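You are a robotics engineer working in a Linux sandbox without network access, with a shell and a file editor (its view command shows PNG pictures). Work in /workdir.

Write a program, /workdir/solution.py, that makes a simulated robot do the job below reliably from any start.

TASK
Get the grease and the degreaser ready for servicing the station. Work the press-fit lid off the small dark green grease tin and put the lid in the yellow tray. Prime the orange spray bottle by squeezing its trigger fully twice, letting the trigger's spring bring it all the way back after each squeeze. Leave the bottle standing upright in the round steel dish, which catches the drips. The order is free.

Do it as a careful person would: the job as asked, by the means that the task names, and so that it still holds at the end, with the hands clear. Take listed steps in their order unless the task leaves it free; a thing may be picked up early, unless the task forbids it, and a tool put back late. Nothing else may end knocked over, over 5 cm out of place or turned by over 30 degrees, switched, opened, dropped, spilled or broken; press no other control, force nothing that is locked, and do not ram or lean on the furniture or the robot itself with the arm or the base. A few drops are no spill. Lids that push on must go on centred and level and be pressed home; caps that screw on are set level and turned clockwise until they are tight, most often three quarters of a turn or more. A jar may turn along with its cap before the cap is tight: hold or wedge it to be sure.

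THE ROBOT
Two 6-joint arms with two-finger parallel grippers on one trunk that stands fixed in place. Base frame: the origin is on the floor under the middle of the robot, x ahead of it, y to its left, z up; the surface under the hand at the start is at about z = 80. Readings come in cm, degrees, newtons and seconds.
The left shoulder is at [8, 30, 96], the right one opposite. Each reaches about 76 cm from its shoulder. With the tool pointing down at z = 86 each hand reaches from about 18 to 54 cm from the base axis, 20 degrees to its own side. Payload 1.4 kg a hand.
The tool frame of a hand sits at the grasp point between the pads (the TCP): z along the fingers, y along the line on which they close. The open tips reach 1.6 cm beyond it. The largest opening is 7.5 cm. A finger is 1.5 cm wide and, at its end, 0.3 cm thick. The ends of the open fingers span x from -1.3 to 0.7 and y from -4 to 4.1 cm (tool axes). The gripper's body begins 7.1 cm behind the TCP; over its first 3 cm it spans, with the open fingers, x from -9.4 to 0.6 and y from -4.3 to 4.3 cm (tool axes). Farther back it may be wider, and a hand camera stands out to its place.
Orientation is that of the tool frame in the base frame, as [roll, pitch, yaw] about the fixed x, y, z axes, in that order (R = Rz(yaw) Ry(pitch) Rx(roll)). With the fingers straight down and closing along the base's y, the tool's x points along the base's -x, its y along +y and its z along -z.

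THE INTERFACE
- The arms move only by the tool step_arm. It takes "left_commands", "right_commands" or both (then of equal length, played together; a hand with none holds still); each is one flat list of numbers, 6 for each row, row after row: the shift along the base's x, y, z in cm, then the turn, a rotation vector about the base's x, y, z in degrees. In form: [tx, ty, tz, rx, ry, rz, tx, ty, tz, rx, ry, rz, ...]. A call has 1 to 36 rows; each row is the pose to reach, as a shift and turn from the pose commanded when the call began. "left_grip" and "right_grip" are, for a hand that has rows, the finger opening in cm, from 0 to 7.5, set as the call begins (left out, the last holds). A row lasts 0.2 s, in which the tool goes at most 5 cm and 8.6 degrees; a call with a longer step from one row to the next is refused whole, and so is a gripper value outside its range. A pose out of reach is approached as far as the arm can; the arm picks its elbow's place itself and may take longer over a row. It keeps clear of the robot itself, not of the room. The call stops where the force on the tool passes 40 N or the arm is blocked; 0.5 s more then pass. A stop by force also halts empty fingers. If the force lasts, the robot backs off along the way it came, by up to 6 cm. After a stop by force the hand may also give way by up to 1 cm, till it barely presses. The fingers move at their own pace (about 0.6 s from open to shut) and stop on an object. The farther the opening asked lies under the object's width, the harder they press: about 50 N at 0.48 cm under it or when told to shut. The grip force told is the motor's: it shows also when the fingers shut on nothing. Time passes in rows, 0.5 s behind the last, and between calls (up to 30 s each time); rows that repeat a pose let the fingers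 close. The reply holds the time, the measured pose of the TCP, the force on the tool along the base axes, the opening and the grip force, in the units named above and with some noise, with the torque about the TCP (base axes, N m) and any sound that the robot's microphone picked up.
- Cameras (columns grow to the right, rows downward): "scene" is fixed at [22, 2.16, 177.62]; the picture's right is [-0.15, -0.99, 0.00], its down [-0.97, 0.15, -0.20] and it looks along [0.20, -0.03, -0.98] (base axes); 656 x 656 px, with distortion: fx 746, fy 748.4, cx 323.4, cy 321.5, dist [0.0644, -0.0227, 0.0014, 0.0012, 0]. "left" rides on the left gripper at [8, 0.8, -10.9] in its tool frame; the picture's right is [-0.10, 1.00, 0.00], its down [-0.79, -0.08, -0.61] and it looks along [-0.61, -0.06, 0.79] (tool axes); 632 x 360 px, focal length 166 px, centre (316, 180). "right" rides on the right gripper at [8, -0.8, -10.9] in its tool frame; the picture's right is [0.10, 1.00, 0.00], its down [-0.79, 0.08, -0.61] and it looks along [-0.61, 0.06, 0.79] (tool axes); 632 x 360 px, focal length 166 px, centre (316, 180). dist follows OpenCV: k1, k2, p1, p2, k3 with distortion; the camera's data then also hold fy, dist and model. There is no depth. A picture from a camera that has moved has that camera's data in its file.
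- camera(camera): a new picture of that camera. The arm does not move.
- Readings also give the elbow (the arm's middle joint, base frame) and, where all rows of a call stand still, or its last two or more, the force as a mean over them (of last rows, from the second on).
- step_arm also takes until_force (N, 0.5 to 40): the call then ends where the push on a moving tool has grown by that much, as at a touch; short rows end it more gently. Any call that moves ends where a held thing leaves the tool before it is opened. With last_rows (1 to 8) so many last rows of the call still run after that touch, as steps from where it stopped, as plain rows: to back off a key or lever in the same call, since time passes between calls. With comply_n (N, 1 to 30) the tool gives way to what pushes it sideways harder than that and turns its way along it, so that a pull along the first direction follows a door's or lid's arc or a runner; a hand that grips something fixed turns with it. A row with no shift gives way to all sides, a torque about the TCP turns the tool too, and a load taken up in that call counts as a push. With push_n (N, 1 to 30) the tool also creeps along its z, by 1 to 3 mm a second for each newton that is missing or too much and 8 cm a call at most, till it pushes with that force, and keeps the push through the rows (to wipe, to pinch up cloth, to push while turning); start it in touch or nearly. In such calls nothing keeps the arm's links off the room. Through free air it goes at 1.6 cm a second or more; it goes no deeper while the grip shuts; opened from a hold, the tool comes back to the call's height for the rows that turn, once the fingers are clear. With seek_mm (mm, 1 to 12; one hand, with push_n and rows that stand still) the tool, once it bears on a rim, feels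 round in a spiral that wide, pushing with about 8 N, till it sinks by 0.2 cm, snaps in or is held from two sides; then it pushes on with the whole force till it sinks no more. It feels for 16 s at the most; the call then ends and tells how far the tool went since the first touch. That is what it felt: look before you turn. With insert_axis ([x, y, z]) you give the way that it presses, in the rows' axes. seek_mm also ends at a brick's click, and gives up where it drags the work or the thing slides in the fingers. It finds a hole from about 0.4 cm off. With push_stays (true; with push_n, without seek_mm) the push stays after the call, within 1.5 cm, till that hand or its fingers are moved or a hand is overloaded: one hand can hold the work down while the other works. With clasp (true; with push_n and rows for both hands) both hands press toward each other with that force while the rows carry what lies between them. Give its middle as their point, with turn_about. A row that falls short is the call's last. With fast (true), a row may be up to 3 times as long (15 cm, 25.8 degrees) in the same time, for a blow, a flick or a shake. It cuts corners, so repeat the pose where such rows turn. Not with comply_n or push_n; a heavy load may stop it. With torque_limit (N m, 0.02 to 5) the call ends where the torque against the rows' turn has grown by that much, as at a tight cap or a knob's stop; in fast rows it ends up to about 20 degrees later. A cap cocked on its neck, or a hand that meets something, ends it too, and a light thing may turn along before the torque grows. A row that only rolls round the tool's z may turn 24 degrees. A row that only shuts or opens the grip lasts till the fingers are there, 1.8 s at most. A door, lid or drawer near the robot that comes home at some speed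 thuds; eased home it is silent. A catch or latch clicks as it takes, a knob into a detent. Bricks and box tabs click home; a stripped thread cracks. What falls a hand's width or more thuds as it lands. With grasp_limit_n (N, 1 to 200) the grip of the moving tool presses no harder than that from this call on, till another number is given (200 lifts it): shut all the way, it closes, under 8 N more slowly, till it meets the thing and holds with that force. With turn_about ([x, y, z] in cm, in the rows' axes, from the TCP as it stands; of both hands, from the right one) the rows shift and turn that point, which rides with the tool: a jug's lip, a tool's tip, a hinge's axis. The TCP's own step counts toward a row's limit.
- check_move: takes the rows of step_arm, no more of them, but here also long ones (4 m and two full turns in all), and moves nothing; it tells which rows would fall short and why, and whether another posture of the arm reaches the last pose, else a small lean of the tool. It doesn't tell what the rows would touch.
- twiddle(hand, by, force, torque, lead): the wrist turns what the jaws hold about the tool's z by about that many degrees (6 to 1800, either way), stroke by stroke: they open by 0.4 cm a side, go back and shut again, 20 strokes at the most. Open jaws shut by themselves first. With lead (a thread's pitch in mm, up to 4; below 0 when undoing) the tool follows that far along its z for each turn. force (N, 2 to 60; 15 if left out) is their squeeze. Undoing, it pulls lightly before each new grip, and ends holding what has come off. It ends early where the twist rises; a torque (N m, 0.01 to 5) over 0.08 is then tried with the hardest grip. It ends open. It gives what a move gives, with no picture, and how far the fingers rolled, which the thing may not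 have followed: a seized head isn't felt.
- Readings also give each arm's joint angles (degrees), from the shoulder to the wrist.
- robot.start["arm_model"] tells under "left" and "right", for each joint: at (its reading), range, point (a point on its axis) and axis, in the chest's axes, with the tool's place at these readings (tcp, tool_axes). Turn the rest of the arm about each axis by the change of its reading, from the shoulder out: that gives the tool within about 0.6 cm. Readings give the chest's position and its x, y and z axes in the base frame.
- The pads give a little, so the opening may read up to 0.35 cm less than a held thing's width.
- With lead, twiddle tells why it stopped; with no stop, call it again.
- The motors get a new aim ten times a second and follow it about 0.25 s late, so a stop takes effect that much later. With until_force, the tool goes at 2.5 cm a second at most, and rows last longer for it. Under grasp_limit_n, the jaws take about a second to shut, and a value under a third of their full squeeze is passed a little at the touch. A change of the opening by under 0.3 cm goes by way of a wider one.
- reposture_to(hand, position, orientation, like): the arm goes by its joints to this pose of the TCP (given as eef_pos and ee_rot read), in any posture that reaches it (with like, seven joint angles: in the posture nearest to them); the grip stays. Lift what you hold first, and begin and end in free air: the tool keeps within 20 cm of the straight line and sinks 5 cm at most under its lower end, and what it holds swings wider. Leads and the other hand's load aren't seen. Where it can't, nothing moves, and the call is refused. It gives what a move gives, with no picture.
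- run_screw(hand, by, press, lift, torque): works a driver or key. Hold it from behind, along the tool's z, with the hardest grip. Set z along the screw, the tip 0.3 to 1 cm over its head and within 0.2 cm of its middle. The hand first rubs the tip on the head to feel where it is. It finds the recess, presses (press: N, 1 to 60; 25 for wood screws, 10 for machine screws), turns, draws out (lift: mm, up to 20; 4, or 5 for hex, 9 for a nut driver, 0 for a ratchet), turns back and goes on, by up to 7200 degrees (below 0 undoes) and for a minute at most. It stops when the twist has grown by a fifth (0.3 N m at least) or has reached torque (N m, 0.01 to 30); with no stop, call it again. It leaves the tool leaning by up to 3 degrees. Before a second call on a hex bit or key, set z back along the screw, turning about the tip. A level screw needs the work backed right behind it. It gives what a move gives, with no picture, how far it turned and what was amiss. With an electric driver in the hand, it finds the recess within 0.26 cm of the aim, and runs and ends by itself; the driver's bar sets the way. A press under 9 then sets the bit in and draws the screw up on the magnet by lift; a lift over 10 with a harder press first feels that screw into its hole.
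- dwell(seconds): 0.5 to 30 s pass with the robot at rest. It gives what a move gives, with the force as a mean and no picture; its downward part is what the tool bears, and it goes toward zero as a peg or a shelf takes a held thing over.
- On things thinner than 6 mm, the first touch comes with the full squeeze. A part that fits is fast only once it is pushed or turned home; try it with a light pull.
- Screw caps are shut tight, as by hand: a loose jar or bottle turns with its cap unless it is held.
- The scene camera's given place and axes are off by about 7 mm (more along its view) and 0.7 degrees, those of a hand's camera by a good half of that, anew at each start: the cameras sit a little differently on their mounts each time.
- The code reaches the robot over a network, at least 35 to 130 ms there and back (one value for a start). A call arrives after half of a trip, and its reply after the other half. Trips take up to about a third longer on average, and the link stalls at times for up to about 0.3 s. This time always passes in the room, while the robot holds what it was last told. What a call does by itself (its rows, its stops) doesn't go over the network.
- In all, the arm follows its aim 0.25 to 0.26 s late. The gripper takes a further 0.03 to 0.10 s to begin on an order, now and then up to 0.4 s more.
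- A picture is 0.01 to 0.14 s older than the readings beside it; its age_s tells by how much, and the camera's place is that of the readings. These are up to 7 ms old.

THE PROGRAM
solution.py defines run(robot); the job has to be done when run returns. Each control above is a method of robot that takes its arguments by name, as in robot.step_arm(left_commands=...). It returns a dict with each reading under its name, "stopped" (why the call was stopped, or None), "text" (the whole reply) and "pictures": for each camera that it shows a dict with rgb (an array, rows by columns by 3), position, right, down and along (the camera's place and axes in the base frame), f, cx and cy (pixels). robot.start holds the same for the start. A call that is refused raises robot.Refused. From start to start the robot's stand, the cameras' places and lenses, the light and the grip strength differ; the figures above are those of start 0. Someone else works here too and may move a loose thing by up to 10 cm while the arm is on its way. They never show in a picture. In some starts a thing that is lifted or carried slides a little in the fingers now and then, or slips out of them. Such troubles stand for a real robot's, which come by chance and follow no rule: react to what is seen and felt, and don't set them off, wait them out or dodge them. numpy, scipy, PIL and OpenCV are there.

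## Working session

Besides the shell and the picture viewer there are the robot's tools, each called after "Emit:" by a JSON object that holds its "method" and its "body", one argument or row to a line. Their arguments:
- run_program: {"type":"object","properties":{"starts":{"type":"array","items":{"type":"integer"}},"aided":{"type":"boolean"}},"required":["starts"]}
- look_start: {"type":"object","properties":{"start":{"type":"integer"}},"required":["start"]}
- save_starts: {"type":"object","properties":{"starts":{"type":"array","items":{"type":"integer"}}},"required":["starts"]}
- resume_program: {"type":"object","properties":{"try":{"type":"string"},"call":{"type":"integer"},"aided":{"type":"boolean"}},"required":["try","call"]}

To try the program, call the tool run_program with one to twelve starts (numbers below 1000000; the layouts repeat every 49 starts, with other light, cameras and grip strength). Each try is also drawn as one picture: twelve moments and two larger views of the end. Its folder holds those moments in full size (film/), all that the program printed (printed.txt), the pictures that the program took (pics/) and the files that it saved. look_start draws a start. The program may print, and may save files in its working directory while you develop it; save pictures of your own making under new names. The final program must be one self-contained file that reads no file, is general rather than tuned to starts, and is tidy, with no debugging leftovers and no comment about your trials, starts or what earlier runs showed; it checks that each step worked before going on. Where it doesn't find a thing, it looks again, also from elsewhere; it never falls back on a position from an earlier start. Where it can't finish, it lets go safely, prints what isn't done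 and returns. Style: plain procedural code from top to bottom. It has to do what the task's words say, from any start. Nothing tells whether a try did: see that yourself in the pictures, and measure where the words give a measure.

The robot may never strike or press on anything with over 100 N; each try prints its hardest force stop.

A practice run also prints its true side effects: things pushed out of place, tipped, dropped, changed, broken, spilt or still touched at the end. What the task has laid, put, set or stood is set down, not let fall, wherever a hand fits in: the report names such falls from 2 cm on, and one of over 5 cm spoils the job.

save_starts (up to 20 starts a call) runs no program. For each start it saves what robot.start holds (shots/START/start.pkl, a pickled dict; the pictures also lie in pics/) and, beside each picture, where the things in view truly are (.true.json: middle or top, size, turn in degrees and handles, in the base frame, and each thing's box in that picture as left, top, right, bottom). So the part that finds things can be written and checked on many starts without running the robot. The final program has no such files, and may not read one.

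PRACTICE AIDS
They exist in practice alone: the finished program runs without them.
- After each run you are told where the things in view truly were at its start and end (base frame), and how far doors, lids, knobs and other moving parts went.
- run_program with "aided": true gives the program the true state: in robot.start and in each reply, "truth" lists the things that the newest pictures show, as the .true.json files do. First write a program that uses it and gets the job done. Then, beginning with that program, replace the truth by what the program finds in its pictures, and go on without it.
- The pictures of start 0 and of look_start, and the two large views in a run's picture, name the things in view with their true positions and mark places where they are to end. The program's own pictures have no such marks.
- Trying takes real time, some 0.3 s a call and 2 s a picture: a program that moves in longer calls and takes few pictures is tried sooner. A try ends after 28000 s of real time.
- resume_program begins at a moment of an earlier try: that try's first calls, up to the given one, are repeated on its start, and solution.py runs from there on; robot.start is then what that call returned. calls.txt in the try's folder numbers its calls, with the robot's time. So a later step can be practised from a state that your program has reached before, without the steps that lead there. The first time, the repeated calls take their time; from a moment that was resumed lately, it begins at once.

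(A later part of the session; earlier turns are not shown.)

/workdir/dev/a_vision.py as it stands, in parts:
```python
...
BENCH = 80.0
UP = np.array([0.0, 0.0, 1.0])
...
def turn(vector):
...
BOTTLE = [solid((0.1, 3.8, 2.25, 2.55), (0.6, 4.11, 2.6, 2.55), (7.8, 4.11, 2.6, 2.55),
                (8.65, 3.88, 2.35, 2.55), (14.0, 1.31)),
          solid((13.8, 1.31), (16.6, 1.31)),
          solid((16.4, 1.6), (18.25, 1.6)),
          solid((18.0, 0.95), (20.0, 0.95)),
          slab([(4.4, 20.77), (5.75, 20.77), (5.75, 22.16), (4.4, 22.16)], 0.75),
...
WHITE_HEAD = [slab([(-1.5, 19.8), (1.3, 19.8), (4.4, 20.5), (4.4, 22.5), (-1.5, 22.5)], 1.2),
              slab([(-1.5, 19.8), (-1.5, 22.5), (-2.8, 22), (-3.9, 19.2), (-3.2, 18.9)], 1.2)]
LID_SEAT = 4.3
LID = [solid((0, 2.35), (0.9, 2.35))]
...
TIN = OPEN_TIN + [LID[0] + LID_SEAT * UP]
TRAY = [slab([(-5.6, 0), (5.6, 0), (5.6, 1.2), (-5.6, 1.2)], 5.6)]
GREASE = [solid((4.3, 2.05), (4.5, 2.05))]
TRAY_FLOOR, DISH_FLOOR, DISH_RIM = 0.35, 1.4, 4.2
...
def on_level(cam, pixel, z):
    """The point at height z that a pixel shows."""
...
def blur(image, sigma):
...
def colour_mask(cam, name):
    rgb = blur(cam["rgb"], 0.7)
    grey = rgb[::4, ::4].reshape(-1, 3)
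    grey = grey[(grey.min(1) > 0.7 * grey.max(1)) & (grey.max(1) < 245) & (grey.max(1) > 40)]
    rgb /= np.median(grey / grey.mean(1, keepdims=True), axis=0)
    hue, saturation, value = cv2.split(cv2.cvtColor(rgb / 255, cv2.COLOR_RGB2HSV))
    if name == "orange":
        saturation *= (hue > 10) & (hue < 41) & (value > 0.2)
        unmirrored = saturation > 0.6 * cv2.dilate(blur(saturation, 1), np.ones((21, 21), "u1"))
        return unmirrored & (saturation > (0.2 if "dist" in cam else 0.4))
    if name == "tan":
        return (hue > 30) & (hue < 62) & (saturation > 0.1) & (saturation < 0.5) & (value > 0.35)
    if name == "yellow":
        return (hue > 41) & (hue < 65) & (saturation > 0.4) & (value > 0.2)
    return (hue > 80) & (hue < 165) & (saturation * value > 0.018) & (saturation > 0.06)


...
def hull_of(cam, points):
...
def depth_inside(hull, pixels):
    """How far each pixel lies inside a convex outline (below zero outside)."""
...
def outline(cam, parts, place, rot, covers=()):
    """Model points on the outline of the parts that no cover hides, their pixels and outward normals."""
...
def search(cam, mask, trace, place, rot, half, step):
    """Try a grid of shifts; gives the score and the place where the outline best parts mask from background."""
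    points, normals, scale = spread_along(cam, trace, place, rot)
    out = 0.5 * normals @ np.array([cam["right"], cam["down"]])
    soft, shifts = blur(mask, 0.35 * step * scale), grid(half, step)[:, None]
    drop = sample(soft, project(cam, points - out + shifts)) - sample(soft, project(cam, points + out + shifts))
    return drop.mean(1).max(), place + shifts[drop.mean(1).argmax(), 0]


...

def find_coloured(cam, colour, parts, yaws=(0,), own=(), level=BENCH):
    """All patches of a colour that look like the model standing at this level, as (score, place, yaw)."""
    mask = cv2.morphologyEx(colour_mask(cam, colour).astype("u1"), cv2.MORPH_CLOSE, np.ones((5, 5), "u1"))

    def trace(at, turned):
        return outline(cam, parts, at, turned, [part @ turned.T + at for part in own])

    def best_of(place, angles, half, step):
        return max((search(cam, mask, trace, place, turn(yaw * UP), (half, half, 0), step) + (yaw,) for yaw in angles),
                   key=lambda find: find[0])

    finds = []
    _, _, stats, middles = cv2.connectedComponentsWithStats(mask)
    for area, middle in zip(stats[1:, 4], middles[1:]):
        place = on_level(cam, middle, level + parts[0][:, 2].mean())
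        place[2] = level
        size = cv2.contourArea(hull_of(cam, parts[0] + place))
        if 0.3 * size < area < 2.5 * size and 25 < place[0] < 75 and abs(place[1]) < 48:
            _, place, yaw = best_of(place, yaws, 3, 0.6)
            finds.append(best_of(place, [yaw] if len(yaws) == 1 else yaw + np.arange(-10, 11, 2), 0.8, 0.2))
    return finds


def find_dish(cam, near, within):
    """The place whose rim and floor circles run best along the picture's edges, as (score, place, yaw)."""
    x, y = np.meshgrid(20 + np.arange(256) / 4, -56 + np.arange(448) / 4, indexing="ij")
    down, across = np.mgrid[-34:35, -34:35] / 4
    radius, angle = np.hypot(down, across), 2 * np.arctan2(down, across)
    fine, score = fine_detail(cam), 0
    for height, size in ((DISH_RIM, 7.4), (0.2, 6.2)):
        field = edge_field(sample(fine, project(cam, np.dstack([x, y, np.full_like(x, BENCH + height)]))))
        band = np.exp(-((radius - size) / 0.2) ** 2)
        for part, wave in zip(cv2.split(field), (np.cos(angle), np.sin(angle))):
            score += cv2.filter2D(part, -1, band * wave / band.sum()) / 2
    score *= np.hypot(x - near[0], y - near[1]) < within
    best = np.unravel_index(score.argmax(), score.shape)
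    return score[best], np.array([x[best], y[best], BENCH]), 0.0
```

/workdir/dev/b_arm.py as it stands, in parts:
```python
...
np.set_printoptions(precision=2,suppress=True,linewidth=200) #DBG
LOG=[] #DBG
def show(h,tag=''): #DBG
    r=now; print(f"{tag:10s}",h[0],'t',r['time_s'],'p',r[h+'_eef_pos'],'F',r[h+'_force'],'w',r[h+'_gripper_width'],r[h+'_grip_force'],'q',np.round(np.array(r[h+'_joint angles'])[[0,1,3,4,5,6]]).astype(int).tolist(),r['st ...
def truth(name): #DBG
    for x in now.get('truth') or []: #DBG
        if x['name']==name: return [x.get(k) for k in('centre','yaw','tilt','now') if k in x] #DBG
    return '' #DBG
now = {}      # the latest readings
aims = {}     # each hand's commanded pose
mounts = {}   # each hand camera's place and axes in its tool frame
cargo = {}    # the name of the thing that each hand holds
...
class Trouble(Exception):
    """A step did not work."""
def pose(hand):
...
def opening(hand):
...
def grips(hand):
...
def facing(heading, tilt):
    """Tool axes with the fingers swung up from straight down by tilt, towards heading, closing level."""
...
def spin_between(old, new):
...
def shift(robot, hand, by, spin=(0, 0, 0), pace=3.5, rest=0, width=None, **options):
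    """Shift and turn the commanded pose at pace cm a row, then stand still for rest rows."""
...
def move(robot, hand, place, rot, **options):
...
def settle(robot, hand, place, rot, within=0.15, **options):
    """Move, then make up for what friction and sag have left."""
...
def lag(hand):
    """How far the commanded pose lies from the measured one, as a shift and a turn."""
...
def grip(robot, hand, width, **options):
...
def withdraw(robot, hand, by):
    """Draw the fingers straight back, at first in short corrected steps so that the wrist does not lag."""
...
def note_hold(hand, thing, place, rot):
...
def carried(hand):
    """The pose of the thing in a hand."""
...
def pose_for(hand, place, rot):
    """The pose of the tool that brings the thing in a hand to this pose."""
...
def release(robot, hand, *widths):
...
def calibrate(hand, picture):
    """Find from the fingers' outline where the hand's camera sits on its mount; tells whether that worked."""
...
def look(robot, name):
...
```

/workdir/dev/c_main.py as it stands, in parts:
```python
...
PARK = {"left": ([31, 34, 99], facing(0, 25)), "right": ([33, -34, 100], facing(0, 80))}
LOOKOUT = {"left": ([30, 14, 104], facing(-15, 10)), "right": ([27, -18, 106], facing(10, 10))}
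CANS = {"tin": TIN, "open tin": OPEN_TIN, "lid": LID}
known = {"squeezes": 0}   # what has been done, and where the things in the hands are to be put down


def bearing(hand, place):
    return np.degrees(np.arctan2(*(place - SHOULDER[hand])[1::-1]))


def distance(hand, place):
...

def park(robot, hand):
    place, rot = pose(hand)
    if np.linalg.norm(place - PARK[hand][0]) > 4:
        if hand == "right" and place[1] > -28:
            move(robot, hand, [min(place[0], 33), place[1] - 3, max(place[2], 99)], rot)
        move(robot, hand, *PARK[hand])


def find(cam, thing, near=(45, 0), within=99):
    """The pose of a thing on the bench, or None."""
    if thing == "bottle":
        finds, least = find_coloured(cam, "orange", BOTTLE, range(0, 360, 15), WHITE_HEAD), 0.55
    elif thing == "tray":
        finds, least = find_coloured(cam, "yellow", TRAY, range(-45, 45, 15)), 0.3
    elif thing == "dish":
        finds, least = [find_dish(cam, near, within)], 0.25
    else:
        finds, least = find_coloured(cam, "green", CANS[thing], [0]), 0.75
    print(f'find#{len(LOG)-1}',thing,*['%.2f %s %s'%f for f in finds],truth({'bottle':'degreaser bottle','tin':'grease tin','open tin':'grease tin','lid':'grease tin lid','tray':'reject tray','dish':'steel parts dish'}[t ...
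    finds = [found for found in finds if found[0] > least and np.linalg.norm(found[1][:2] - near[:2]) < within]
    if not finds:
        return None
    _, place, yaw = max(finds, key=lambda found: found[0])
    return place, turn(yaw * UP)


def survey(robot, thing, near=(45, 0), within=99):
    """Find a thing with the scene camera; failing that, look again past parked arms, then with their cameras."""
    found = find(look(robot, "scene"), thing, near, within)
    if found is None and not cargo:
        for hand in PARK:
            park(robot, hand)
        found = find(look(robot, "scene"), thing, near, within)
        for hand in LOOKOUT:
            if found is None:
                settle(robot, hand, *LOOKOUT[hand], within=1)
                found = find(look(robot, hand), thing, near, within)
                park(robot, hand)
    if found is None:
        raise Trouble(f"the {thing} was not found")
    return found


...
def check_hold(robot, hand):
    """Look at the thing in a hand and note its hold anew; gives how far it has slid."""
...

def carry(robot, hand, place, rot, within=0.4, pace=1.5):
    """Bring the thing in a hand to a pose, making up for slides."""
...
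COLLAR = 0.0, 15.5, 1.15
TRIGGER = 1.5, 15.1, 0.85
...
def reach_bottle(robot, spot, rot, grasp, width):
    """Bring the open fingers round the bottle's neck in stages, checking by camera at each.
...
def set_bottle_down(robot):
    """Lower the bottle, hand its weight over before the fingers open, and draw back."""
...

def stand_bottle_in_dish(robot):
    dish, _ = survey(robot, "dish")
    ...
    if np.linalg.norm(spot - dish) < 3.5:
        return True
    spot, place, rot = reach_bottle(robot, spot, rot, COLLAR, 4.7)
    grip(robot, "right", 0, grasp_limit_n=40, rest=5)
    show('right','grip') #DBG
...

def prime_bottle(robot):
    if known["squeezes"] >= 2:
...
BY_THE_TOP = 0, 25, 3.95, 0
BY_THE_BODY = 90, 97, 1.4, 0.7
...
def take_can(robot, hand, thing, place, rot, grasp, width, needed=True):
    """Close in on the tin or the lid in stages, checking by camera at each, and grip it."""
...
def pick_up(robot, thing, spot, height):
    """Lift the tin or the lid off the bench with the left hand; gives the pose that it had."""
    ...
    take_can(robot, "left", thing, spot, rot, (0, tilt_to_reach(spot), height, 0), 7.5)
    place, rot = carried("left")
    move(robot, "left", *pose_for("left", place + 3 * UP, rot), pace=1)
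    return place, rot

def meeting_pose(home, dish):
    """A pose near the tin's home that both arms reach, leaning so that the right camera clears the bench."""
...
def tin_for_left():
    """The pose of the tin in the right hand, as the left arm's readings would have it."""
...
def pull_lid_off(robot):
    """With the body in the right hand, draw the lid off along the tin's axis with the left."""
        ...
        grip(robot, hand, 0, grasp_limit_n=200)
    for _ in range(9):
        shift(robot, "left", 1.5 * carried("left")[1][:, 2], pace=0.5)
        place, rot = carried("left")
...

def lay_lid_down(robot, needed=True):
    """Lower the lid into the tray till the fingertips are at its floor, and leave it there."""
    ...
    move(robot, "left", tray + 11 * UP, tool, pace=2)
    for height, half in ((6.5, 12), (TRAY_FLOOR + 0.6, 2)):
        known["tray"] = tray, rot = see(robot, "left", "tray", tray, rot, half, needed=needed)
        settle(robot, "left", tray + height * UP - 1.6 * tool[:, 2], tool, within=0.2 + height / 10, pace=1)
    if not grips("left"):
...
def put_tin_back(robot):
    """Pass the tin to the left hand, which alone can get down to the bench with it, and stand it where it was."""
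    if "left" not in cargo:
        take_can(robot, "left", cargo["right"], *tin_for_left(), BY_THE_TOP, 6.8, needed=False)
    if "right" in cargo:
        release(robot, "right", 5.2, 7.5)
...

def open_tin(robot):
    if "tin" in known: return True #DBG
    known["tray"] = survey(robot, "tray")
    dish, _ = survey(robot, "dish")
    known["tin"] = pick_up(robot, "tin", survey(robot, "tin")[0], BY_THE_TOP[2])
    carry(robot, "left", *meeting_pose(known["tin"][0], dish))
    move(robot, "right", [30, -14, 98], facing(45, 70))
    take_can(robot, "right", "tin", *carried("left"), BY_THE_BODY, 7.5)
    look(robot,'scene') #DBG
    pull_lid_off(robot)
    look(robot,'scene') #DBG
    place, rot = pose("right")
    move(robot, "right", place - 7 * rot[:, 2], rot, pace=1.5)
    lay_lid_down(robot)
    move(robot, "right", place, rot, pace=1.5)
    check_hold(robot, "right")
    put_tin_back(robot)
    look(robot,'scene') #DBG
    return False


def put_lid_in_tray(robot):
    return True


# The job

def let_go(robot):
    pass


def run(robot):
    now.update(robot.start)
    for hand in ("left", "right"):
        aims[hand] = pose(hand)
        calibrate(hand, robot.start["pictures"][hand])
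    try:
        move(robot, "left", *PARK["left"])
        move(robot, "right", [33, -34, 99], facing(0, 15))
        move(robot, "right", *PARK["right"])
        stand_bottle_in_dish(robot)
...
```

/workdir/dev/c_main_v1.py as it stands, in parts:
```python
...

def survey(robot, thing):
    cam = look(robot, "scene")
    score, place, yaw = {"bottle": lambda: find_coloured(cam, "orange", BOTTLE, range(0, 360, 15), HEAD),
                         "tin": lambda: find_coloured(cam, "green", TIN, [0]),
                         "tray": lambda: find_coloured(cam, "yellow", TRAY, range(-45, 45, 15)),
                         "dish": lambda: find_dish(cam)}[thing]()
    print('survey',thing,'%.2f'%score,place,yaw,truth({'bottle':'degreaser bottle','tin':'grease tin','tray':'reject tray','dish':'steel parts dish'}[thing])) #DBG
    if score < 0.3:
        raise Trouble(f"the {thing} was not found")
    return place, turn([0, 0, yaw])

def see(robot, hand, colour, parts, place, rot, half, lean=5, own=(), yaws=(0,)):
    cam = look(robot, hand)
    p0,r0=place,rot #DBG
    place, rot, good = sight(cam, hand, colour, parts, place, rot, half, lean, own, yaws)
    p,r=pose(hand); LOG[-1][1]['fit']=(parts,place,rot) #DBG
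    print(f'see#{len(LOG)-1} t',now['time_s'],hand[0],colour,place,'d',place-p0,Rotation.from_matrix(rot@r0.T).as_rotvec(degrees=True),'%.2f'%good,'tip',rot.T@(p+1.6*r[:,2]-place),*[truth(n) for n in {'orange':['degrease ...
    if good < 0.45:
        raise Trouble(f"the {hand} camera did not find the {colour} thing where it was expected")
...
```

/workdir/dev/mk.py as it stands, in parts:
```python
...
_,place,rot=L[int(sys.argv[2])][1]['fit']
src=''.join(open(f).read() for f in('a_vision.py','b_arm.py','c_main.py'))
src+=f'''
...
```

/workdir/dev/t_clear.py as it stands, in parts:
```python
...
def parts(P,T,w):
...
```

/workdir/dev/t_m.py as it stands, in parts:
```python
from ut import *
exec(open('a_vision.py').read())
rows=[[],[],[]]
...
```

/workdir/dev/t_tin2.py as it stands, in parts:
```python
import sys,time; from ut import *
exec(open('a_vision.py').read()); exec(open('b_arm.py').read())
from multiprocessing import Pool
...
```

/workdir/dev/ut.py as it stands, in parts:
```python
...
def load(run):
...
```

View /workdir/z.png

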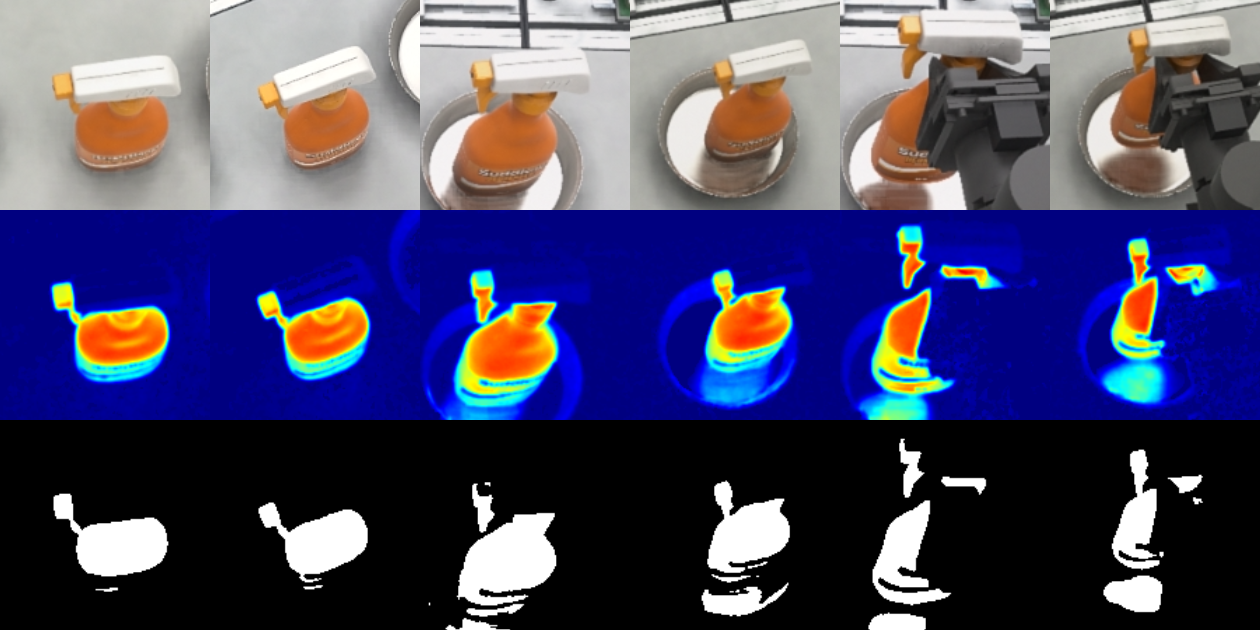

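```bash
cd /workdir/dev; python3 - <<'E'
s=open('a_vision.py').read()
s=s.replace('''        saturation *= (hue > 10) & (hue < 41) & (value > 0.2)
        unmirrored = saturation > 0.6 * cv2.dilate(blur(saturation, 1), np.ones((21, 21), "u1"))
        return unmirrored & (saturation > (0.2 if "dist" in cam else 0.4))
''','''        return (hue > 10) & (hue < (44 if "dist" in cam else 41)) & (saturation > 0.4) & (value > 0.2)
''')
a=s.index('def find_coloured'); b=s.index('def find_dish')
s=s[:a]+'''def best_match(cam, mask, parts, place, yaws, half, own=(), lowest=0):
    """The (score, place, yaw) at which the outline of an upright model, above its lowest part, fits a mask best."""
    def trace(at, turned):
        points, pixels, normals = outline(cam, parts, at, turned, [part @ turned.T + at for part in own])
        high = points[:, 2] >= lowest
        return points[high], pixels[high], normals[high]

    for step in (0.5, 0.2):
        score, place, yaw = max((search(cam, mask, trace, place, turn(yaw * UP), (half, half, 0), step) + (yaw,)
                                 for yaw in yaws), key=lambda match: match[0])
        half, yaws = 0.8, yaw + np.arange(-10, 11, 2) if len(yaws) > 1 else yaws
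    return score, place, yaw


def find_coloured(cam, colour, parts, yaws=(0,), own=(), lowest=0, level=BENCH):
    """All patches of a colour that look like the model standing at this level, as (score, place, yaw)."""
    mask = cv2.morphologyEx(colour_mask(cam, colour).astype("u1"), cv2.MORPH_CLOSE, np.ones((5, 5), "u1"))
    finds = []
    _, _, stats, middles = cv2.connectedComponentsWithStats(mask)
    for area, middle in zip(stats[1:, 4], middles[1:]):
        place = on_level(cam, middle, level + parts[0][:, 2].mean() + lowest / 2)
        place[2] = level
        size = cv2.contourArea(hull_of(cam, parts[0] + place))
        if 0.3 * size < area < 2.5 * size and 25 < place[0] < 75 and abs(place[1]) < 48:
            finds.append(best_match(cam, mask, parts, place, yaws, 4, own, lowest))
    return finds


'''+s[b:]
open('a_vision.py','w').write(s)
E
cat > t_sc.py <<'E'
from ut import *; import time,glob,json,sys
exec(open('a_vision.py').read())
def tr(r,n):
    for x in r.get('truth') or []:
        if x['name']==n: return x
for run in sys.argv[1:]:
    L=load(run); seen=[]
    for i,(n,c,r,rgb) in enumerate(L):
        if n!='scene': continue
        b=tr(r,'degreaser bottle'); d=tr(r,'steel parts dish')
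        if not b or not d: continue
        key=(round(b['centre'][2]/2),round(b['centre'][1]/6))
        if key in seen: continue
        seen.append(key)
        c=dict(c,rgb=rgb); z=b['centre'][2]-11.2; t=time.time()
        ds=find_dish(c,d['centre'],13)
        R=turn((b['yaw']+180)*UP); ax=np.array(b['centre'])-0.92*R[:,0]; ax[2]=z
        if z>84: f=[best_match(c,colour_mask(c,'orange'),BOTTLE,ax+(ds[1]-d['centre'])*[1,1,0]+[1.2,-1,0],[b['yaw']+183],3,WHITE_HEAD,6)]
        else: f=find_coloured(c,'orange',BOTTLE,range(0,360,15),WHITE_HEAD,6,z)
        t=time.time()-t
        if f:
            s,p,y=max(f,key=lambda q:q[0])
            print(run,i,'z %.1f'%z,'s %.2f'%s,'yawerr %4.0f'%(y-b['yaw']-180),'rel err',((p-ds[1])-(ax-d['centre']))[:2],'true rel',(ax-d['centre'])[:2],'dish %.2f'%ds[0],'%.1fs'%t,[round(float(q[0]),2) for q in f])
        else: print(run,i,'z %.1f'%z,'none')
E
python3 t_sc.py 011 013_start{1,2,3,4,5,6}; cat scene.py | head -40
```

```text
011 0 z 80.0 s 0.99 yawerr   34 rel err [-1.15  0.63] true rel [-2.8  15.88] dish 0.81 1.1s [0.99, 0.73]
011 11 z 86.1 s 0.64 yawerr    3 rel err [-0.1  1. ] true rel [-2.46 15.88] dish 0.82 0.2s [0.64]
011 13 z 86.9 s 0.68 yawerr    3 rel err [0. 0.] true rel [ 0.45 -0.62] dish 0.37 0.2s [0.68]
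011 29 z 81.4 s 0.94 yawerr    4 rel err [-0.27  0.48] true rel [ 0.89 -0.9 ] dish 0.60 1.1s [0.94, 0.72]
013_start1 0 z 80.0 s 1.00 yawerr    0 rel err [-0.41  0.55] true rel [-2.8  15.88] dish 0.75 1.0s [1.0, 0.91]
013_start1 10 z 85.9 s 0.80 yawerr    3 rel err [-0.6  0.7] true rel [-2.38 15.98] dish 0.67 0.2s [0.8]
013_start1 12 z 86.7 s 0.63 yawerr    3 rel err [-0.1  0.5] true rel [ 0.35 -0.02] dish 0.56 0.2s [0.63]
013_start1 16 z 81.4 s 0.99 yawerr    1 rel err [-0.34  0.59] true rel [-0.41 -1.  ] dish 0.56 1.0s [0.99, 0.88]
013_start2 0 z 80.0 s 1.00 yawerr   -2 rel err [-0.2   0.84] true rel [-2.8  15.88] dish 0.55 1.0s [1.0, 0.79]
013_start2 11 z 86.3 s 0.68 yawerr    3 rel err [-2.2  1.1] true rel [-2.93 15.68] dish 0.24 0.2s [0.68]
013_start3 0 z 80.0 s 0.98 yawerr   -4 rel err [-0.35 -0.07] true rel [-2.8  15.88] dish 0.80 1.4s [0.62, 0.98]
013_start3 10 z 85.8 s 0.56 yawerr    3 rel err [ 0.  -0.2] true rel [-2.47 15.78] dish 0.82 0.3s [0.56]
013_start3 12 z 85.9 s 0.62 yawerr    3 rel err [ 0.5 -0.3] true rel [0.06 0.58] dish 0.42 0.3s [0.62]
013_start3 16 z 81.4 s 0.91 yawerr   16 rel err [0.03 0.29] true rel [-0.17  0.09] dish 0.63 1.6s [0.91, 0.45]
013_start4 0 z 80.0 s 0.98 yawerr   -2 rel err [0.11 1.01] true rel [-2.8  15.88] dish 0.70 1.2s [0.98, 0.52]
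013_start4 10 z 85.8 s 0.93 yawerr    3 rel err [0.7 1.3] true rel [-2.5  15.88] dish 0.70 0.2s [0.93]
013_start4 12 z 87.0 s 0.82 yawerr    3 rel err [0.  0.3] true rel [-0.95 -1.32] dish 0.55 0.2s [0.82]
013_start4 16 z 81.4 s 0.98 yawerr    2 rel err [0.3  0.65] true rel [-0.96 -2.19] dish 0.46 1.3s [0.98, 0.46]
013_start5 0 z 80.0 s 0.92 yawerr    8 rel err [0.45 0.9 ] true rel [-2.8  15.88] dish 0.81 1.2s [0.92, 0.64]
013_start5 11 z 86.3 s 0.67 yawerr    3 rel err [0. 1.] true rel [-2.48 15.78] dish 0.83 0.2s [0.67]
013_start5 13 z 86.7 s 0.59 yawerr    3 rel err [ 0.  -0.3] true rel [-0.22 -0.22] dish 0.42 0.2s [0.59]
013_start5 20 z 81.4 s 0.93 yawerr    6 rel err [-0.13  0.33] true rel [-0.32 -1.82] dish 0.57 1.3s [0.93, 0.64]
013_start6 0 z 80.0 s 0.98 yawerr   -2 rel err [0.1 0.7] true rel [-2.8  15.88] dish 0.82 1.3s [0.98, 0.72]
013_start6 11 z 85.9 s 0.72 yawerr    3 rel err [0.3 1.3] true rel [-2.47 15.78] dish 0.72 0.2s [0.72]
013_start6 13 z 86.7 s 0.66 yawerr    3 rel err [ 0.2 -0.2] true rel [ 0.32 -0.12] dish 0.47 0.2s [0.66]
013_start6 17 z 81.4 s 1.00 yawerr   -3 rel err [0.03 0.44] true rel [-0.14 -1.31] dish 0.57 1.3s [1.0, 0.59]
from vis import *
BENCH=80.0
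BOTTLE = [solid((0.1, 3.8, 2.25, 2.55), (0.6, 4.11, 2.6, 2.55), (7.8, 4.11, 2.6, 2.55), (8.65, 3.88, 2.35, 2.55), (14.0, 1.31)),
          solid((13.8, 1.31), (16.6, 1.31)), solid((16.4, 1.6), (18.25, 1.6)), solid((18.0, 0.95), (20.0, 0.95)),
          slab([(4.4, 20.77), (5.75, 20.77), (5.75, 22.16), (4.4, 22.16)], 0.75),
          slab([(3.2, 20.3), (3.9, 20.3), (4.65, 17.45), (3.95, 17.45)], 0.55),
          slab([(4.65, 17.45), (3.95, 17.45), (3.73, 15.55), (4.33, 15.55)], 0.55)]
HEAD = [slab([(-1.5, 19.8), (1.3, 19.8), (4.4, 20.5), (4.4, 22.5), (-1.5, 22.5)], 1.2),
        slab([(-1.5, 19.8), (-1.5, 22.5), (-2.8, 22), (-3.9, 19.2), (-3.2, 18.9)], 1.2)]
TIN=[solid((0,2.25),(5,2.25)),solid((4.3,2.35),(5.2,2.35))]
TRAY=[slab([(-5.6,0),(5.6,0),(5.6,1.2),(-5.6,1.2)],5.6)]

def grid(half, step):
    axes = [np.arange(-int(h / step), int(h / step) + 1) * step for h in half]
    return np.stack(np.meshgrid(*axes, indexing="ij"), -1).reshape(-1, len(half))

def search(cam, mask, parts, place, rot, half, step, own=()):
    """Try a grid of shifts; gives the place where the model's outline best parts mask from background."""
    points, _, normals, part = outline(cam, parts, place, rot, [o @ rot.T + place for o in own])
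    if len(points) < 12:
        return 0.0, place
    pick = np.linspace(0, len(points) - 1, 90).astype(int)
    points = points[pick] @ rot.T + place
    across = 0.5 * normals[pick] @ np.array([cam["right"], cam["down"]])
    scale = cam["f"] / max((points.mean(0) - cam["position"]) @ cam["along"], 5)
    soft = cv2.GaussianBlur(mask.astype("f4"), (0, 0), 0.4 * step * scale)
    shifts = grid(half, step)[:, None]
    score = (sample(soft, project(cam, points - across + shifts)) - sample(soft, project(cam, points + across + shifts))).mean(1)
    return score.max(), place + shifts[score.argmax(), 0]

def on_level(cam, pixel, z):
    point = np.array([45.0, 0.0, z])
    for _ in range(8):
        at = project(cam, point + np.array([[0, 0, 0], [1, 0, 0], [0, 1, 0]]))
        point[:2] += np.clip(np.linalg.solve((at[1:] - at[0]).T, pixel - at[0]), -25, 25)
    return point

def find_coloured(cam, colour, parts, yaws, own=()):
    mask = cv2.morphologyEx(colour_mask(cam, colour).astype("u1"), cv2.MORPH_CLOSE, np.ones((5, 5), "u1"))
    count, _, stats, middles = cv2.connectedComponentsWithStats(mask)
```

```bash
cd /workdir/dev; python3 - <<'E'
s=open('a_vision.py').read()
s=s.replace('''        high = points[:, 2] >= lowest
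        return points[high], pixels[high], normals[high]
''','''        high = points[:, 2] >= lowest
        found = [(points[high], pixels[high], normals[high])]
        if own:
            points, pixels, normals = outline(cam, own, at, turned)
            across = np.max([depth_inside(hull_of(cam, part @ turned.T + at), pixels + 2 * normals)
                             for part in parts], axis=0) > 2
            found.append((points[across], pixels[across], -normals[across]))
        return [np.vstack(arrays) for arrays in zip(*found)]
''')
s=s.replace("out = 0.5 * normals @ np.array","out = min(0.5, 1.5 * step) * normals @ np.array")
open('a_vision.py','w').write(s)
E
cat > t_shots.py <<'E'
from ut import *; import json,glob,sys
exec(open('a_vision.py').read())
out=[]
for k in range(int(sys.argv[1]),int(sys.argv[2])):
    st=pickle.load(open(f'../shots/{k}/start.pkl','rb')); c=st['pictures']['scene']
    T=json.load(open(glob.glob(f'../shots/{k}/pics/*scene*.true.json')[0])); T=T if type(T) is list else T.get('things',T)
    T={t['name']:t for t in T}
    f=sorted(find_coloured(c,'orange',BOTTLE,range(0,360,15),WHITE_HEAD,6),key=lambda q:-q[0])
    g=sorted(find_coloured(c,'green',TIN),key=lambda q:-q[0])
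    b=T.get('degreaser bottle'); t=T.get('grease tin')
    if not(f and b and g and t): print(k,'missing',bool(f),bool(b),bool(g),bool(t)); continue
    e=(f[0][1]-g[0][1]-(np.array(b['centre'])-[0,.92,0]-t['centre']))[:2]
    print(k,'%.2f %3.0f'%(f[0][0],f[0][2]-90),e,*['(%.2f d%.0f)'%(q[0],np.linalg.norm(q[1]-f[0][1])) for q in f[1:]],'| tin',*['%.2f'%q[0] for q in g[:2]],end=' ;; ' if k%2==0 else '\n')
E
(python3 t_shots.py 0 20 > /tmp/a &  python3 t_shots.py 20 40 > /tmp/b; wait); cat /tmp/a /tmp/b;  python3 t_sc.py 011 013_start{1,2,3,4,5,6} | awk '{print $1,$2,$4,$6,$8,$11,$12,$13,$14}' | paste - -
```

```text
0 0.95   2 [0.04 0.01] (0.49 d23) | tin 1.00 0.47 ;; 1 0.95   0 [-0.06  0.17] (0.56 d25) | tin 1.00 0.44
2 0.87  -2 [0.   0.14] (0.43 d28) | tin 0.94 0.31 ;; 3 0.96  -2 [0.06 0.12] (0.36 d29) | tin 0.96
4 0.91   0 [0.1  0.13] (0.31 d28) | tin 0.95 0.61 ;; 5 0.88  -2 [-0.28  0.01] (0.36 d25) | tin 0.98 0.44
6 0.97   0 [-0.05  0.24] (0.53 d28) | tin 0.99 0.38 ;; 7 0.96  -2 [-0.12  0.14] (0.33 d29) | tin 0.98 0.39
8 0.88   2 [-0.17 -0.04] | tin 0.96 0.39 ;; 9 0.86   0 [-0.28 -0.24] | tin 0.93
10 0.96   0 [-0.1   0.22] (0.35 d25) | tin 0.98 0.40 ;; 11 0.98   0 [-0.14  0.15] (0.36 d23) | tin 0.97 0.36
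12 0.89   0 [ 0.26 -0.  ] (0.43 d26) | tin 0.99 0.38 ;; 13 0.89   2 [-0.04  0.13] (0.34 d30) | tin 0.98 0.34
14 0.87   6 [0.08 0.57] (0.31 d29) | tin 0.97 0.42 ;; 15 0.94   2 [0.03 0.15] (0.50 d29) | tin 0.98
16 0.94   0 [ 0.12 -0.07] (0.55 d26) | tin 0.99 0.40 ;; 17 0.97   0 [0.1  0.18] (0.39 d23) | tin 0.96 0.61
18 0.96   0 [-0.11  0.05] (0.38 d24) | tin 0.96 0.49 ;; 19 0.95  -2 [-0.07 -0.17] (0.42 d30) | tin 0.99 0.46
20 0.91   0 [-0.06  0.08] | tin 0.98 0.38 ;; 21 0.97   0 [ 0.04 -0.04] (0.44 d27) | tin 0.95
22 0.88   2 [ 0.06 -0.1 ] (0.47 d25) | tin 0.99 0.39 ;; 23 0.95   0 [-0.11 -0.01] (0.45 d28) | tin 0.98 0.58
24 0.97  -2 [-0.06 -0.09] (0.31 d26) | tin 0.95 0.39 ;; 25 0.92   0 [-0.25 -0.  ] (0.43 d30) | tin 0.99 0.44
26 0.92   0 [-0.06  0.06] (0.28 d25) | tin 0.98 0.45 ;; 27 0.93  -2 [-0.24 -0.03] (0.48 d28) | tin 1.00
28 0.96   0 [0.14 0.07] (0.38 d21) | tin 0.99 0.32 ;; 29 0.94   2 [0.06 0.04] (0.43 d30) | tin 0.98 0.45
30 0.89   0 [-0.19  0.21] | tin 0.97 0.38 ;; 31 0.87   2 [-0.29 -0.14] (0.44 d30) | tin 0.98
32 0.97   2 [ 0.15 -0.12] | tin 0.99 0.36 ;; 33 0.88  -2 [-0.27  0.21] (0.39 d26) | tin 0.95 0.39
34 0.94   0 [0.24 0.02] (0.33 d29) | tin 0.98 ;; 35 0.92  -2 [-0.18 -0.16] (0.47 d26) | tin 0.99 0.39
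36 0.96   0 [ 0.05 -0.2 ] (0.50 d29) | tin 0.99 0.43 ;; 37 0.94  -2 [-0.22  0.02] (0.32 d29) | tin 0.96
38 0.98   0 [-0.07  0.11] (0.41 d20) | tin 0.99 0.44 ;; 39 0.97   0 [0.01 0.1 ] (0.52 d29) | tin 0.99 0.42
011 0 80.0 0.96 2 [-0.05 0.73] true rel	011 11 86.1 0.60 3 [-0.3 0.8] true rel
011 13 86.9 0.52 3 [-0.3 0. ] true	011 29 81.4 0.89 3 [-0.27 0.48] true rel
013_start1 0 80.0 0.95 0 [-0.41 0.55] true rel	013_start1 10 85.9 0.61 3 [0.2 0.7] true rel
013_start1 12 86.7 0.50 3 [0. 0.] true rel	013_start1 16 81.4 0.90 5 [0.16 0.09] true rel
013_start2 0 80.0 0.89 -2 [0. 0.64] true rel	013_start2 11 86.3 0.62 3 [-2. 0.7] true rel
013_start3 0 80.0 0.96 0 [-0.15 -0.07] true rel	013_start3 10 85.8 0.59 3 [ 0. -0.2] true
013_start3 12 85.9 0.56 3 [ 0.5 -0.3] true	013_start3 16 81.4 0.84 9 [0.23 0.29] true rel
013_start4 0 80.0 0.91 0 [0.31 1.01] true rel	013_start4 10 85.8 0.80 3 [0.5 1.3] true rel
013_start4 12 87.0 0.70 3 [0. 0.3] true rel	013_start4 16 81.4 0.92 0 [0.1 0.45] true rel
013_start5 0 80.0 0.88 2 [0.15 0.9 ] true	013_start5 11 86.3 0.66 3 [0. 0.8] true rel
013_start5 13 86.7 0.53 3 [ 0. -0.5] true	013_start5 20 81.4 0.88 1 [0.07 0.13] true rel
013_start6 0 80.0 0.99 0 [0.1 0.5] true rel	013_start6 11 85.9 0.59 3 [0.6 1.2] true rel
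013_start6 13 86.7 0.58 3 [ 0.3 -0.3] true	013_start6 17 81.4 0.89 -1 [0.23 0.44] true rel
```

```bash
cd /workdir/dev; python3 - <<'E'
s=open('c_main.py').read()
def between(a,b,new):
    global s
    i=s.index(a); j=s.index(b,i) if b else len(s); s=s[:i]+new+s[j:]
between('known = {','\n\n\ndef bearing','''
# What has been done, where the things in the hands are to be put down, and how the two arms' readings differ.
known = {"squeezes": 0, "opened": False, "arm offset": (np.zeros(3), np.eye(3))}''')
s=s.replace('''def park(robot, hand):''','''def apart(one, other):
    return np.linalg.norm(one[:2] - other[:2])


def park(robot, hand):''')
between('def find(cam','    print(f\'find#','''def find(cam, thing, near=(45, 0), within=99):
    """The pose of a thing on the bench, or None."""
    if thing == "bottle":
        finds, least = [found for floor in (0, DISH_FLOOR)
                        for found in find_coloured(cam, "orange", BOTTLE, range(0, 360, 15), WHITE_HEAD, 6, floor)
                        if (apart(found[1], known["dish"]) < 7) == (floor > 0)], 0.65
    elif thing == "tray":
        finds, least = find_coloured(cam, "yellow", TRAY, range(-45, 45, 15)), 0.3
    elif thing == "dish":
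        finds, least = [find_dish(cam, near, within)], 0.3
    elif thing == "open tin":
        finds, least = find_coloured(cam, "tan", GREASE), 0.6
    else:
        finds, least = find_coloured(cam, "green", CANS[thing]), 0.7
''')
s=s.replace("np.linalg.norm(found[1][:2] - near[:2]) < within]","apart(found[1], near) < within]")
between('def survey','def see','''def survey(robot, thing):
    """Find a thing with the scene camera; failing that, look again past parked arms, then with their cameras."""
    found = find(look(robot, "scene"), thing)
    if found is None:
        for hand in PARK:
            park(robot, hand)
        found = find(look(robot, "scene"), thing)
    for hand in LOOKOUT:
        if found is None:
            settle(robot, hand, *LOOKOUT[hand], within=1)
            found = find(look(robot, hand), thing)
            park(robot, hand)
    if found is None:
        raise Trouble(f"the {thing} was not found")
    return found


''')
between('def stand_bottle_in_dish','def prime_bottle','''def hover_over_dish(robot, offset, height, rot):
    """Carry the bottle till the scene camera sees it over the dish's middle; gives that place at bench level.

    The offset leads from a place as the scene camera sees it to that place as the right hand sees it.
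    """
    for _ in range(4):
        carry(robot, "right", known["dish"] + offset + height * UP, rot, within=0.4)
        cam = look(robot, "scene")
        dish = find(cam, "dish", known["dish"], 13)
        if dish is not None:
            known["dish"] = dish[0]
        here, turned = carried("right")
        yaw = np.degrees(np.arctan2(turned[1, 0], turned[0, 0]))
        score, seen, _ = best_match(cam, colour_mask(cam, "orange"), BOTTLE, here - offset, [yaw], 3, WHITE_HEAD, 6)
        print('hover %.2f'%score,seen,known['dish'],truth('degreaser bottle')) #DBG
        if score > 0.35:
            offset = here - seen
        if apart(here, known["dish"] + offset) < 1.5:
            break
    return known["dish"] + offset


def stand_bottle_in_dish(robot):
    known["dish"], _ = survey(robot, "dish")
    spot, rot = survey(robot, "bottle")
    if apart(spot, known["dish"]) < 3.5:
        return True
    spot, place, rot = reach_bottle(robot, spot, rot, COLLAR, 4.7)
    grip(robot, "right", 0, grasp_limit_n=40, rest=5)
    show('right','grip') #DBG
    if not 2.3 < opening("right") < 3.7:
        raise Trouble("the fingers missed the bottle's collar")
    note_hold("right", "bottle", place, rot)
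    check_hold(robot, "right")
    known["bottle"] = place, rot = carried("right")
    known["empty lag"] = lag("right")
    for height in (1.5, 3):
        move(robot, "right", *pose_for("right", place + height * UP, rot), pace=1)
    carry(robot, "right", place + 6.5 * UP, rot, within=0.5, pace=1)
    known["bottle"] = hover_over_dish(robot, place - spot, 6.5, rot) + DISH_FLOOR * UP, rot
    set_bottle_down(robot)
    park(robot, "right")
    return False


''')
s=s.replace('''        return True
    _, place, rot = reach_bottle(robot, *survey(robot, "bottle"), TRIGGER, 7.5)''','''        return True
    known["dish"], _ = survey(robot, "dish")
    _, place, rot = reach_bottle(robot, *survey(robot, "bottle"), TRIGGER, 7.5)''')
between('    for _ in range(9):\n        shift(robot, "left", 1.5','def lay_lid_down','''    commanded, level = dict(aims), {hand: pose(hand)[1] for hand in cargo}
    for _ in range(13):
        for hand, way in (("left", rot[:, 2]), ("right", np.zeros(3))):
            shift(robot, hand, way, 0.7 * spin_between(pose(hand)[1], level[hand]), pace=0.5)
        place, turned = carried("left")
        gap = (place - tin_for_left()[0]) @ rot[:, 2]
        print('   gap %.2f'%gap,now['left_force'],opening('left'),opening('right')) #DBG
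        if not (grips("left") and grips("right")):
            raise Trouble("the tin slipped out of a hand during the pull")
        if gap > 3.5:
            note_hold("left", "lid", place + LID_SEAT * turned[:, 2], turned)
            cargo["right"], known["opened"] = "open tin", True
            return
    for hand, (place, turned) in commanded.items():
        shift(robot, hand, place - aims[hand][0], spin_between(aims[hand][1], turned), pace=1)
    raise Trouble("the lid did not come off")


''')
s=s.replace("((6.5, 12), (TRAY_FLOOR + 0.6, 2))","((6.5, 12), (TRAY_FLOOR + 0.55, 2))").replace("within=0.2 + height / 10, pace=1","within=0.4, pace=1")
between('def open_tin',None,'''def open_tin(robot):
    if known["opened"] or find(look(robot, "scene"), "open tin"):
        return True
    known["tray"] = survey(robot, "tray")
    dish, _ = survey(robot, "dish")
    home = pick_up(robot, "tin", survey(robot, "tin")[0], BY_THE_TOP[2])
    carry(robot, "left", *meeting_pose(home[0], dish))
    move(robot, "right", [30, -14, 98], facing(45, 70))
    take_can(robot, "right", "tin", *carried("left"), BY_THE_BODY, 7.5)
    place, rot = pose("right")
    pull_lid_off(robot)
    move(robot, "right", place - 7 * rot[:, 2], rot, pace=1.5)
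    lay_lid_down(robot)
    move(robot, "right", place, rot, pace=1.5)
    put_tin_back(robot)
    return False


def put_lid_in_tray(robot):
    survey(robot, "open tin")
    known["tray"] = survey(robot, "tray")
    spot, _ = survey(robot, "lid")
    if apart(spot, known["tray"][0]) < 4.3:
        return True
    pick_up(robot, "lid", spot, 0.35)
    lay_lid_down(robot)
    park(robot, "left")
    return False


# The job

STEPS = {"stand the bottle in the dish": stand_bottle_in_dish, "squeeze the trigger twice": prime_bottle,
         "take the lid off the tin": open_tin, "put the lid in the tray": put_lid_in_tray}


def clear_empty_hands(robot):
    for hand in PARK:
        if not (hand in cargo and grips(hand)) and np.linalg.norm(pose(hand)[0] - PARK[hand][0]) > 4:
            release(robot, hand, min(max(1.45 * opening(hand), 4.7), 7.5))
            withdraw(robot, hand, 9)
            park(robot, hand)


def let_go(robot):
    """After a mishap, put down whatever is still held and park both hands."""
    for patience in (2, 1, 0):
        try:
            clear_empty_hands(robot)
            if cargo.get("right") == "bottle":
                set_bottle_down(robot)
            if cargo.get("left") == "lid":
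                lay_lid_down(robot, needed=patience > 1)
            if cargo:
                put_tin_back(robot)
            for hand in PARK:
                park(robot, hand)
            return
        except (Trouble, robot.Refused) as why:
            print("While letting go:", why)


def attempt(robot, step):
    """Repeat a step till it finds, on a fresh look, that its work is done."""
    for _ in range(4):
        try:
            if step(robot):
                return True
        except (Trouble, robot.Refused) as why:
            print("Starting a step anew:", why)
            dump(robot) #DBG
            let_go(robot)
    return False


def run(robot):
    now.update(robot.start)
    for hand in PARK:
        aims[hand] = pose(hand)
        calibrate(hand, robot.start["pictures"][hand])
    move(robot, "left", *PARK["left"])
    move(robot, "right", [33, -34, 99], facing(0, 15))
    move(robot, "right", *PARK["right"])
    for _ in range(2):
        undone = [name for name, step in STEPS.items() if not attempt(robot, step)]
    print("Not done: " + "; ".join(undone) if undone else "The job is done.")
    dump() #DBG
''')
s=s.replace('''    place, rot = carried("left")
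    move(robot, "left", *pose_for("left", place + 3 * UP, rot), pace=1)''','''    place, rot = carried("left")
    known.setdefault("tin", (place, rot))
    move(robot, "left", *pose_for("left", place + 3 * UP, rot), pace=1)''')
s=s.replace('''    if "left" not in cargo:
        take_can(''','''    if "left" not in cargo:
        check_hold(robot, "right")
        take_can(''')
open('c_main.py','w').write(s)
s=open('b_arm.py').read()
s=s.replace("LOG=[] #DBG\n","""LOG=[] #DBG
import builtins; TXT=[] #DBG
def print(*a): #DBG
    TXT.append(' '.join(map(str,a))) #DBG
    if str(a[0]).startswith(('Starting','While','Not done','The job')): builtins.print('t',now['time_s'],'#',len(LOG),*a) #DBG
def dump(robot=None): #DBG
    if robot: look(robot,'scene'); show('left'); show('right'); print(*[(n,truth(n)) for n in('degreaser bottle','grease tin','grease tin lid')]) #DBG
    pickle.dump(LOG,open('log.pkl','wb')); open('dbg.txt','w').write('\\n'.join(TXT)) #DBG
""")
open('b_arm.py','w').write(s)
s=open('a_vision.py').read()
s=s.replace("lowest=0, level=BENCH):","lowest=0, floor=0):").replace("standing at this level, as","standing on the bench or a floor above it, as").replace("on_level(cam, middle, level + parts","on_level(cam, middle, BENCH + floor + parts").replace("place[2] = level","place[2] = BENCH + floor")
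open('a_vision.py','w').write(s)
E
cat a_vision.py b_arm.py c_main.py > ../solution.py; python3 -m pyflakes ../solution.py
cat > t_fp.py <<'E'
from ut import *
exec(open('a_vision.py').read())
for nm,col,m in(('open','tan',GREASE),('lid','green',LID)):
    print(nm,*[[round(float(q[0]),2) for q in sorted(find_coloured(pickle.load(open(f'../shots/{k}/start.pkl','rb'))['pictures']['scene'],col,m),key=lambda q:-q[0])[:2]] for k in range(40)])
E
python3 t_fp.py
```

```text
open [0.29, 0.27] [0.34, 0.3] [0.29] [0.27] [0.51, 0.2] [0.33, 0.28] [0.21] [0.31] [0.31, 0.31] [0.38, 0.23] [0.28, 0.21] [0.27, 0.27] [0.46, 0.45] [0.36, 0.35] [0.31] [0.25, 0.24] [0.33, 0.26] [0.29, 0.25] [0.28] [0.28, 0.25] [0.36, 0.28] [0.28] [0.36, 0.24] [0.31, 0.26] [0.33] [0.3, 0.27] [0.28] [0.27, 0.24] [0.3, 0.27] [0.32, 0.23] [0.31, 0.28] [0.29, 0.26] [0.31, 0.24] [0.38, 0.29] [0.3] [0.35, 0.27] [0.28, 0.26] [0.25] [0.27, 0.2] [0.4, 0.29]
lid [0.66, 0.42] [0.76, 0.39] [0.7, 0.36] [0.7] [0.69, 0.63] [0.68, 0.35] [0.69, 0.37] [0.7, 0.39] [0.69, 0.34] [0.76] [0.7, 0.39] [0.71, 0.4] [0.69, 0.36] [0.69, 0.37] [0.7, 0.47] [0.72] [0.72, 0.4] [0.71, 0.68] [0.72, 0.54] [0.67, 0.35] [0.7, 0.39] [0.7] [0.73, 0.4] [0.69, 0.51] [0.71, 0.39] [0.66, 0.33] [0.69, 0.4] [0.7] [0.67] [0.68, 0.39] [0.7, 0.36] [0.68] [0.65, 0.45] [0.7, 0.36] [0.7] [0.67] [0.65, 0.4] [0.69] [0.76, 0.69] [0.71, 0.38]
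python3.13: No module named pyflakes
```

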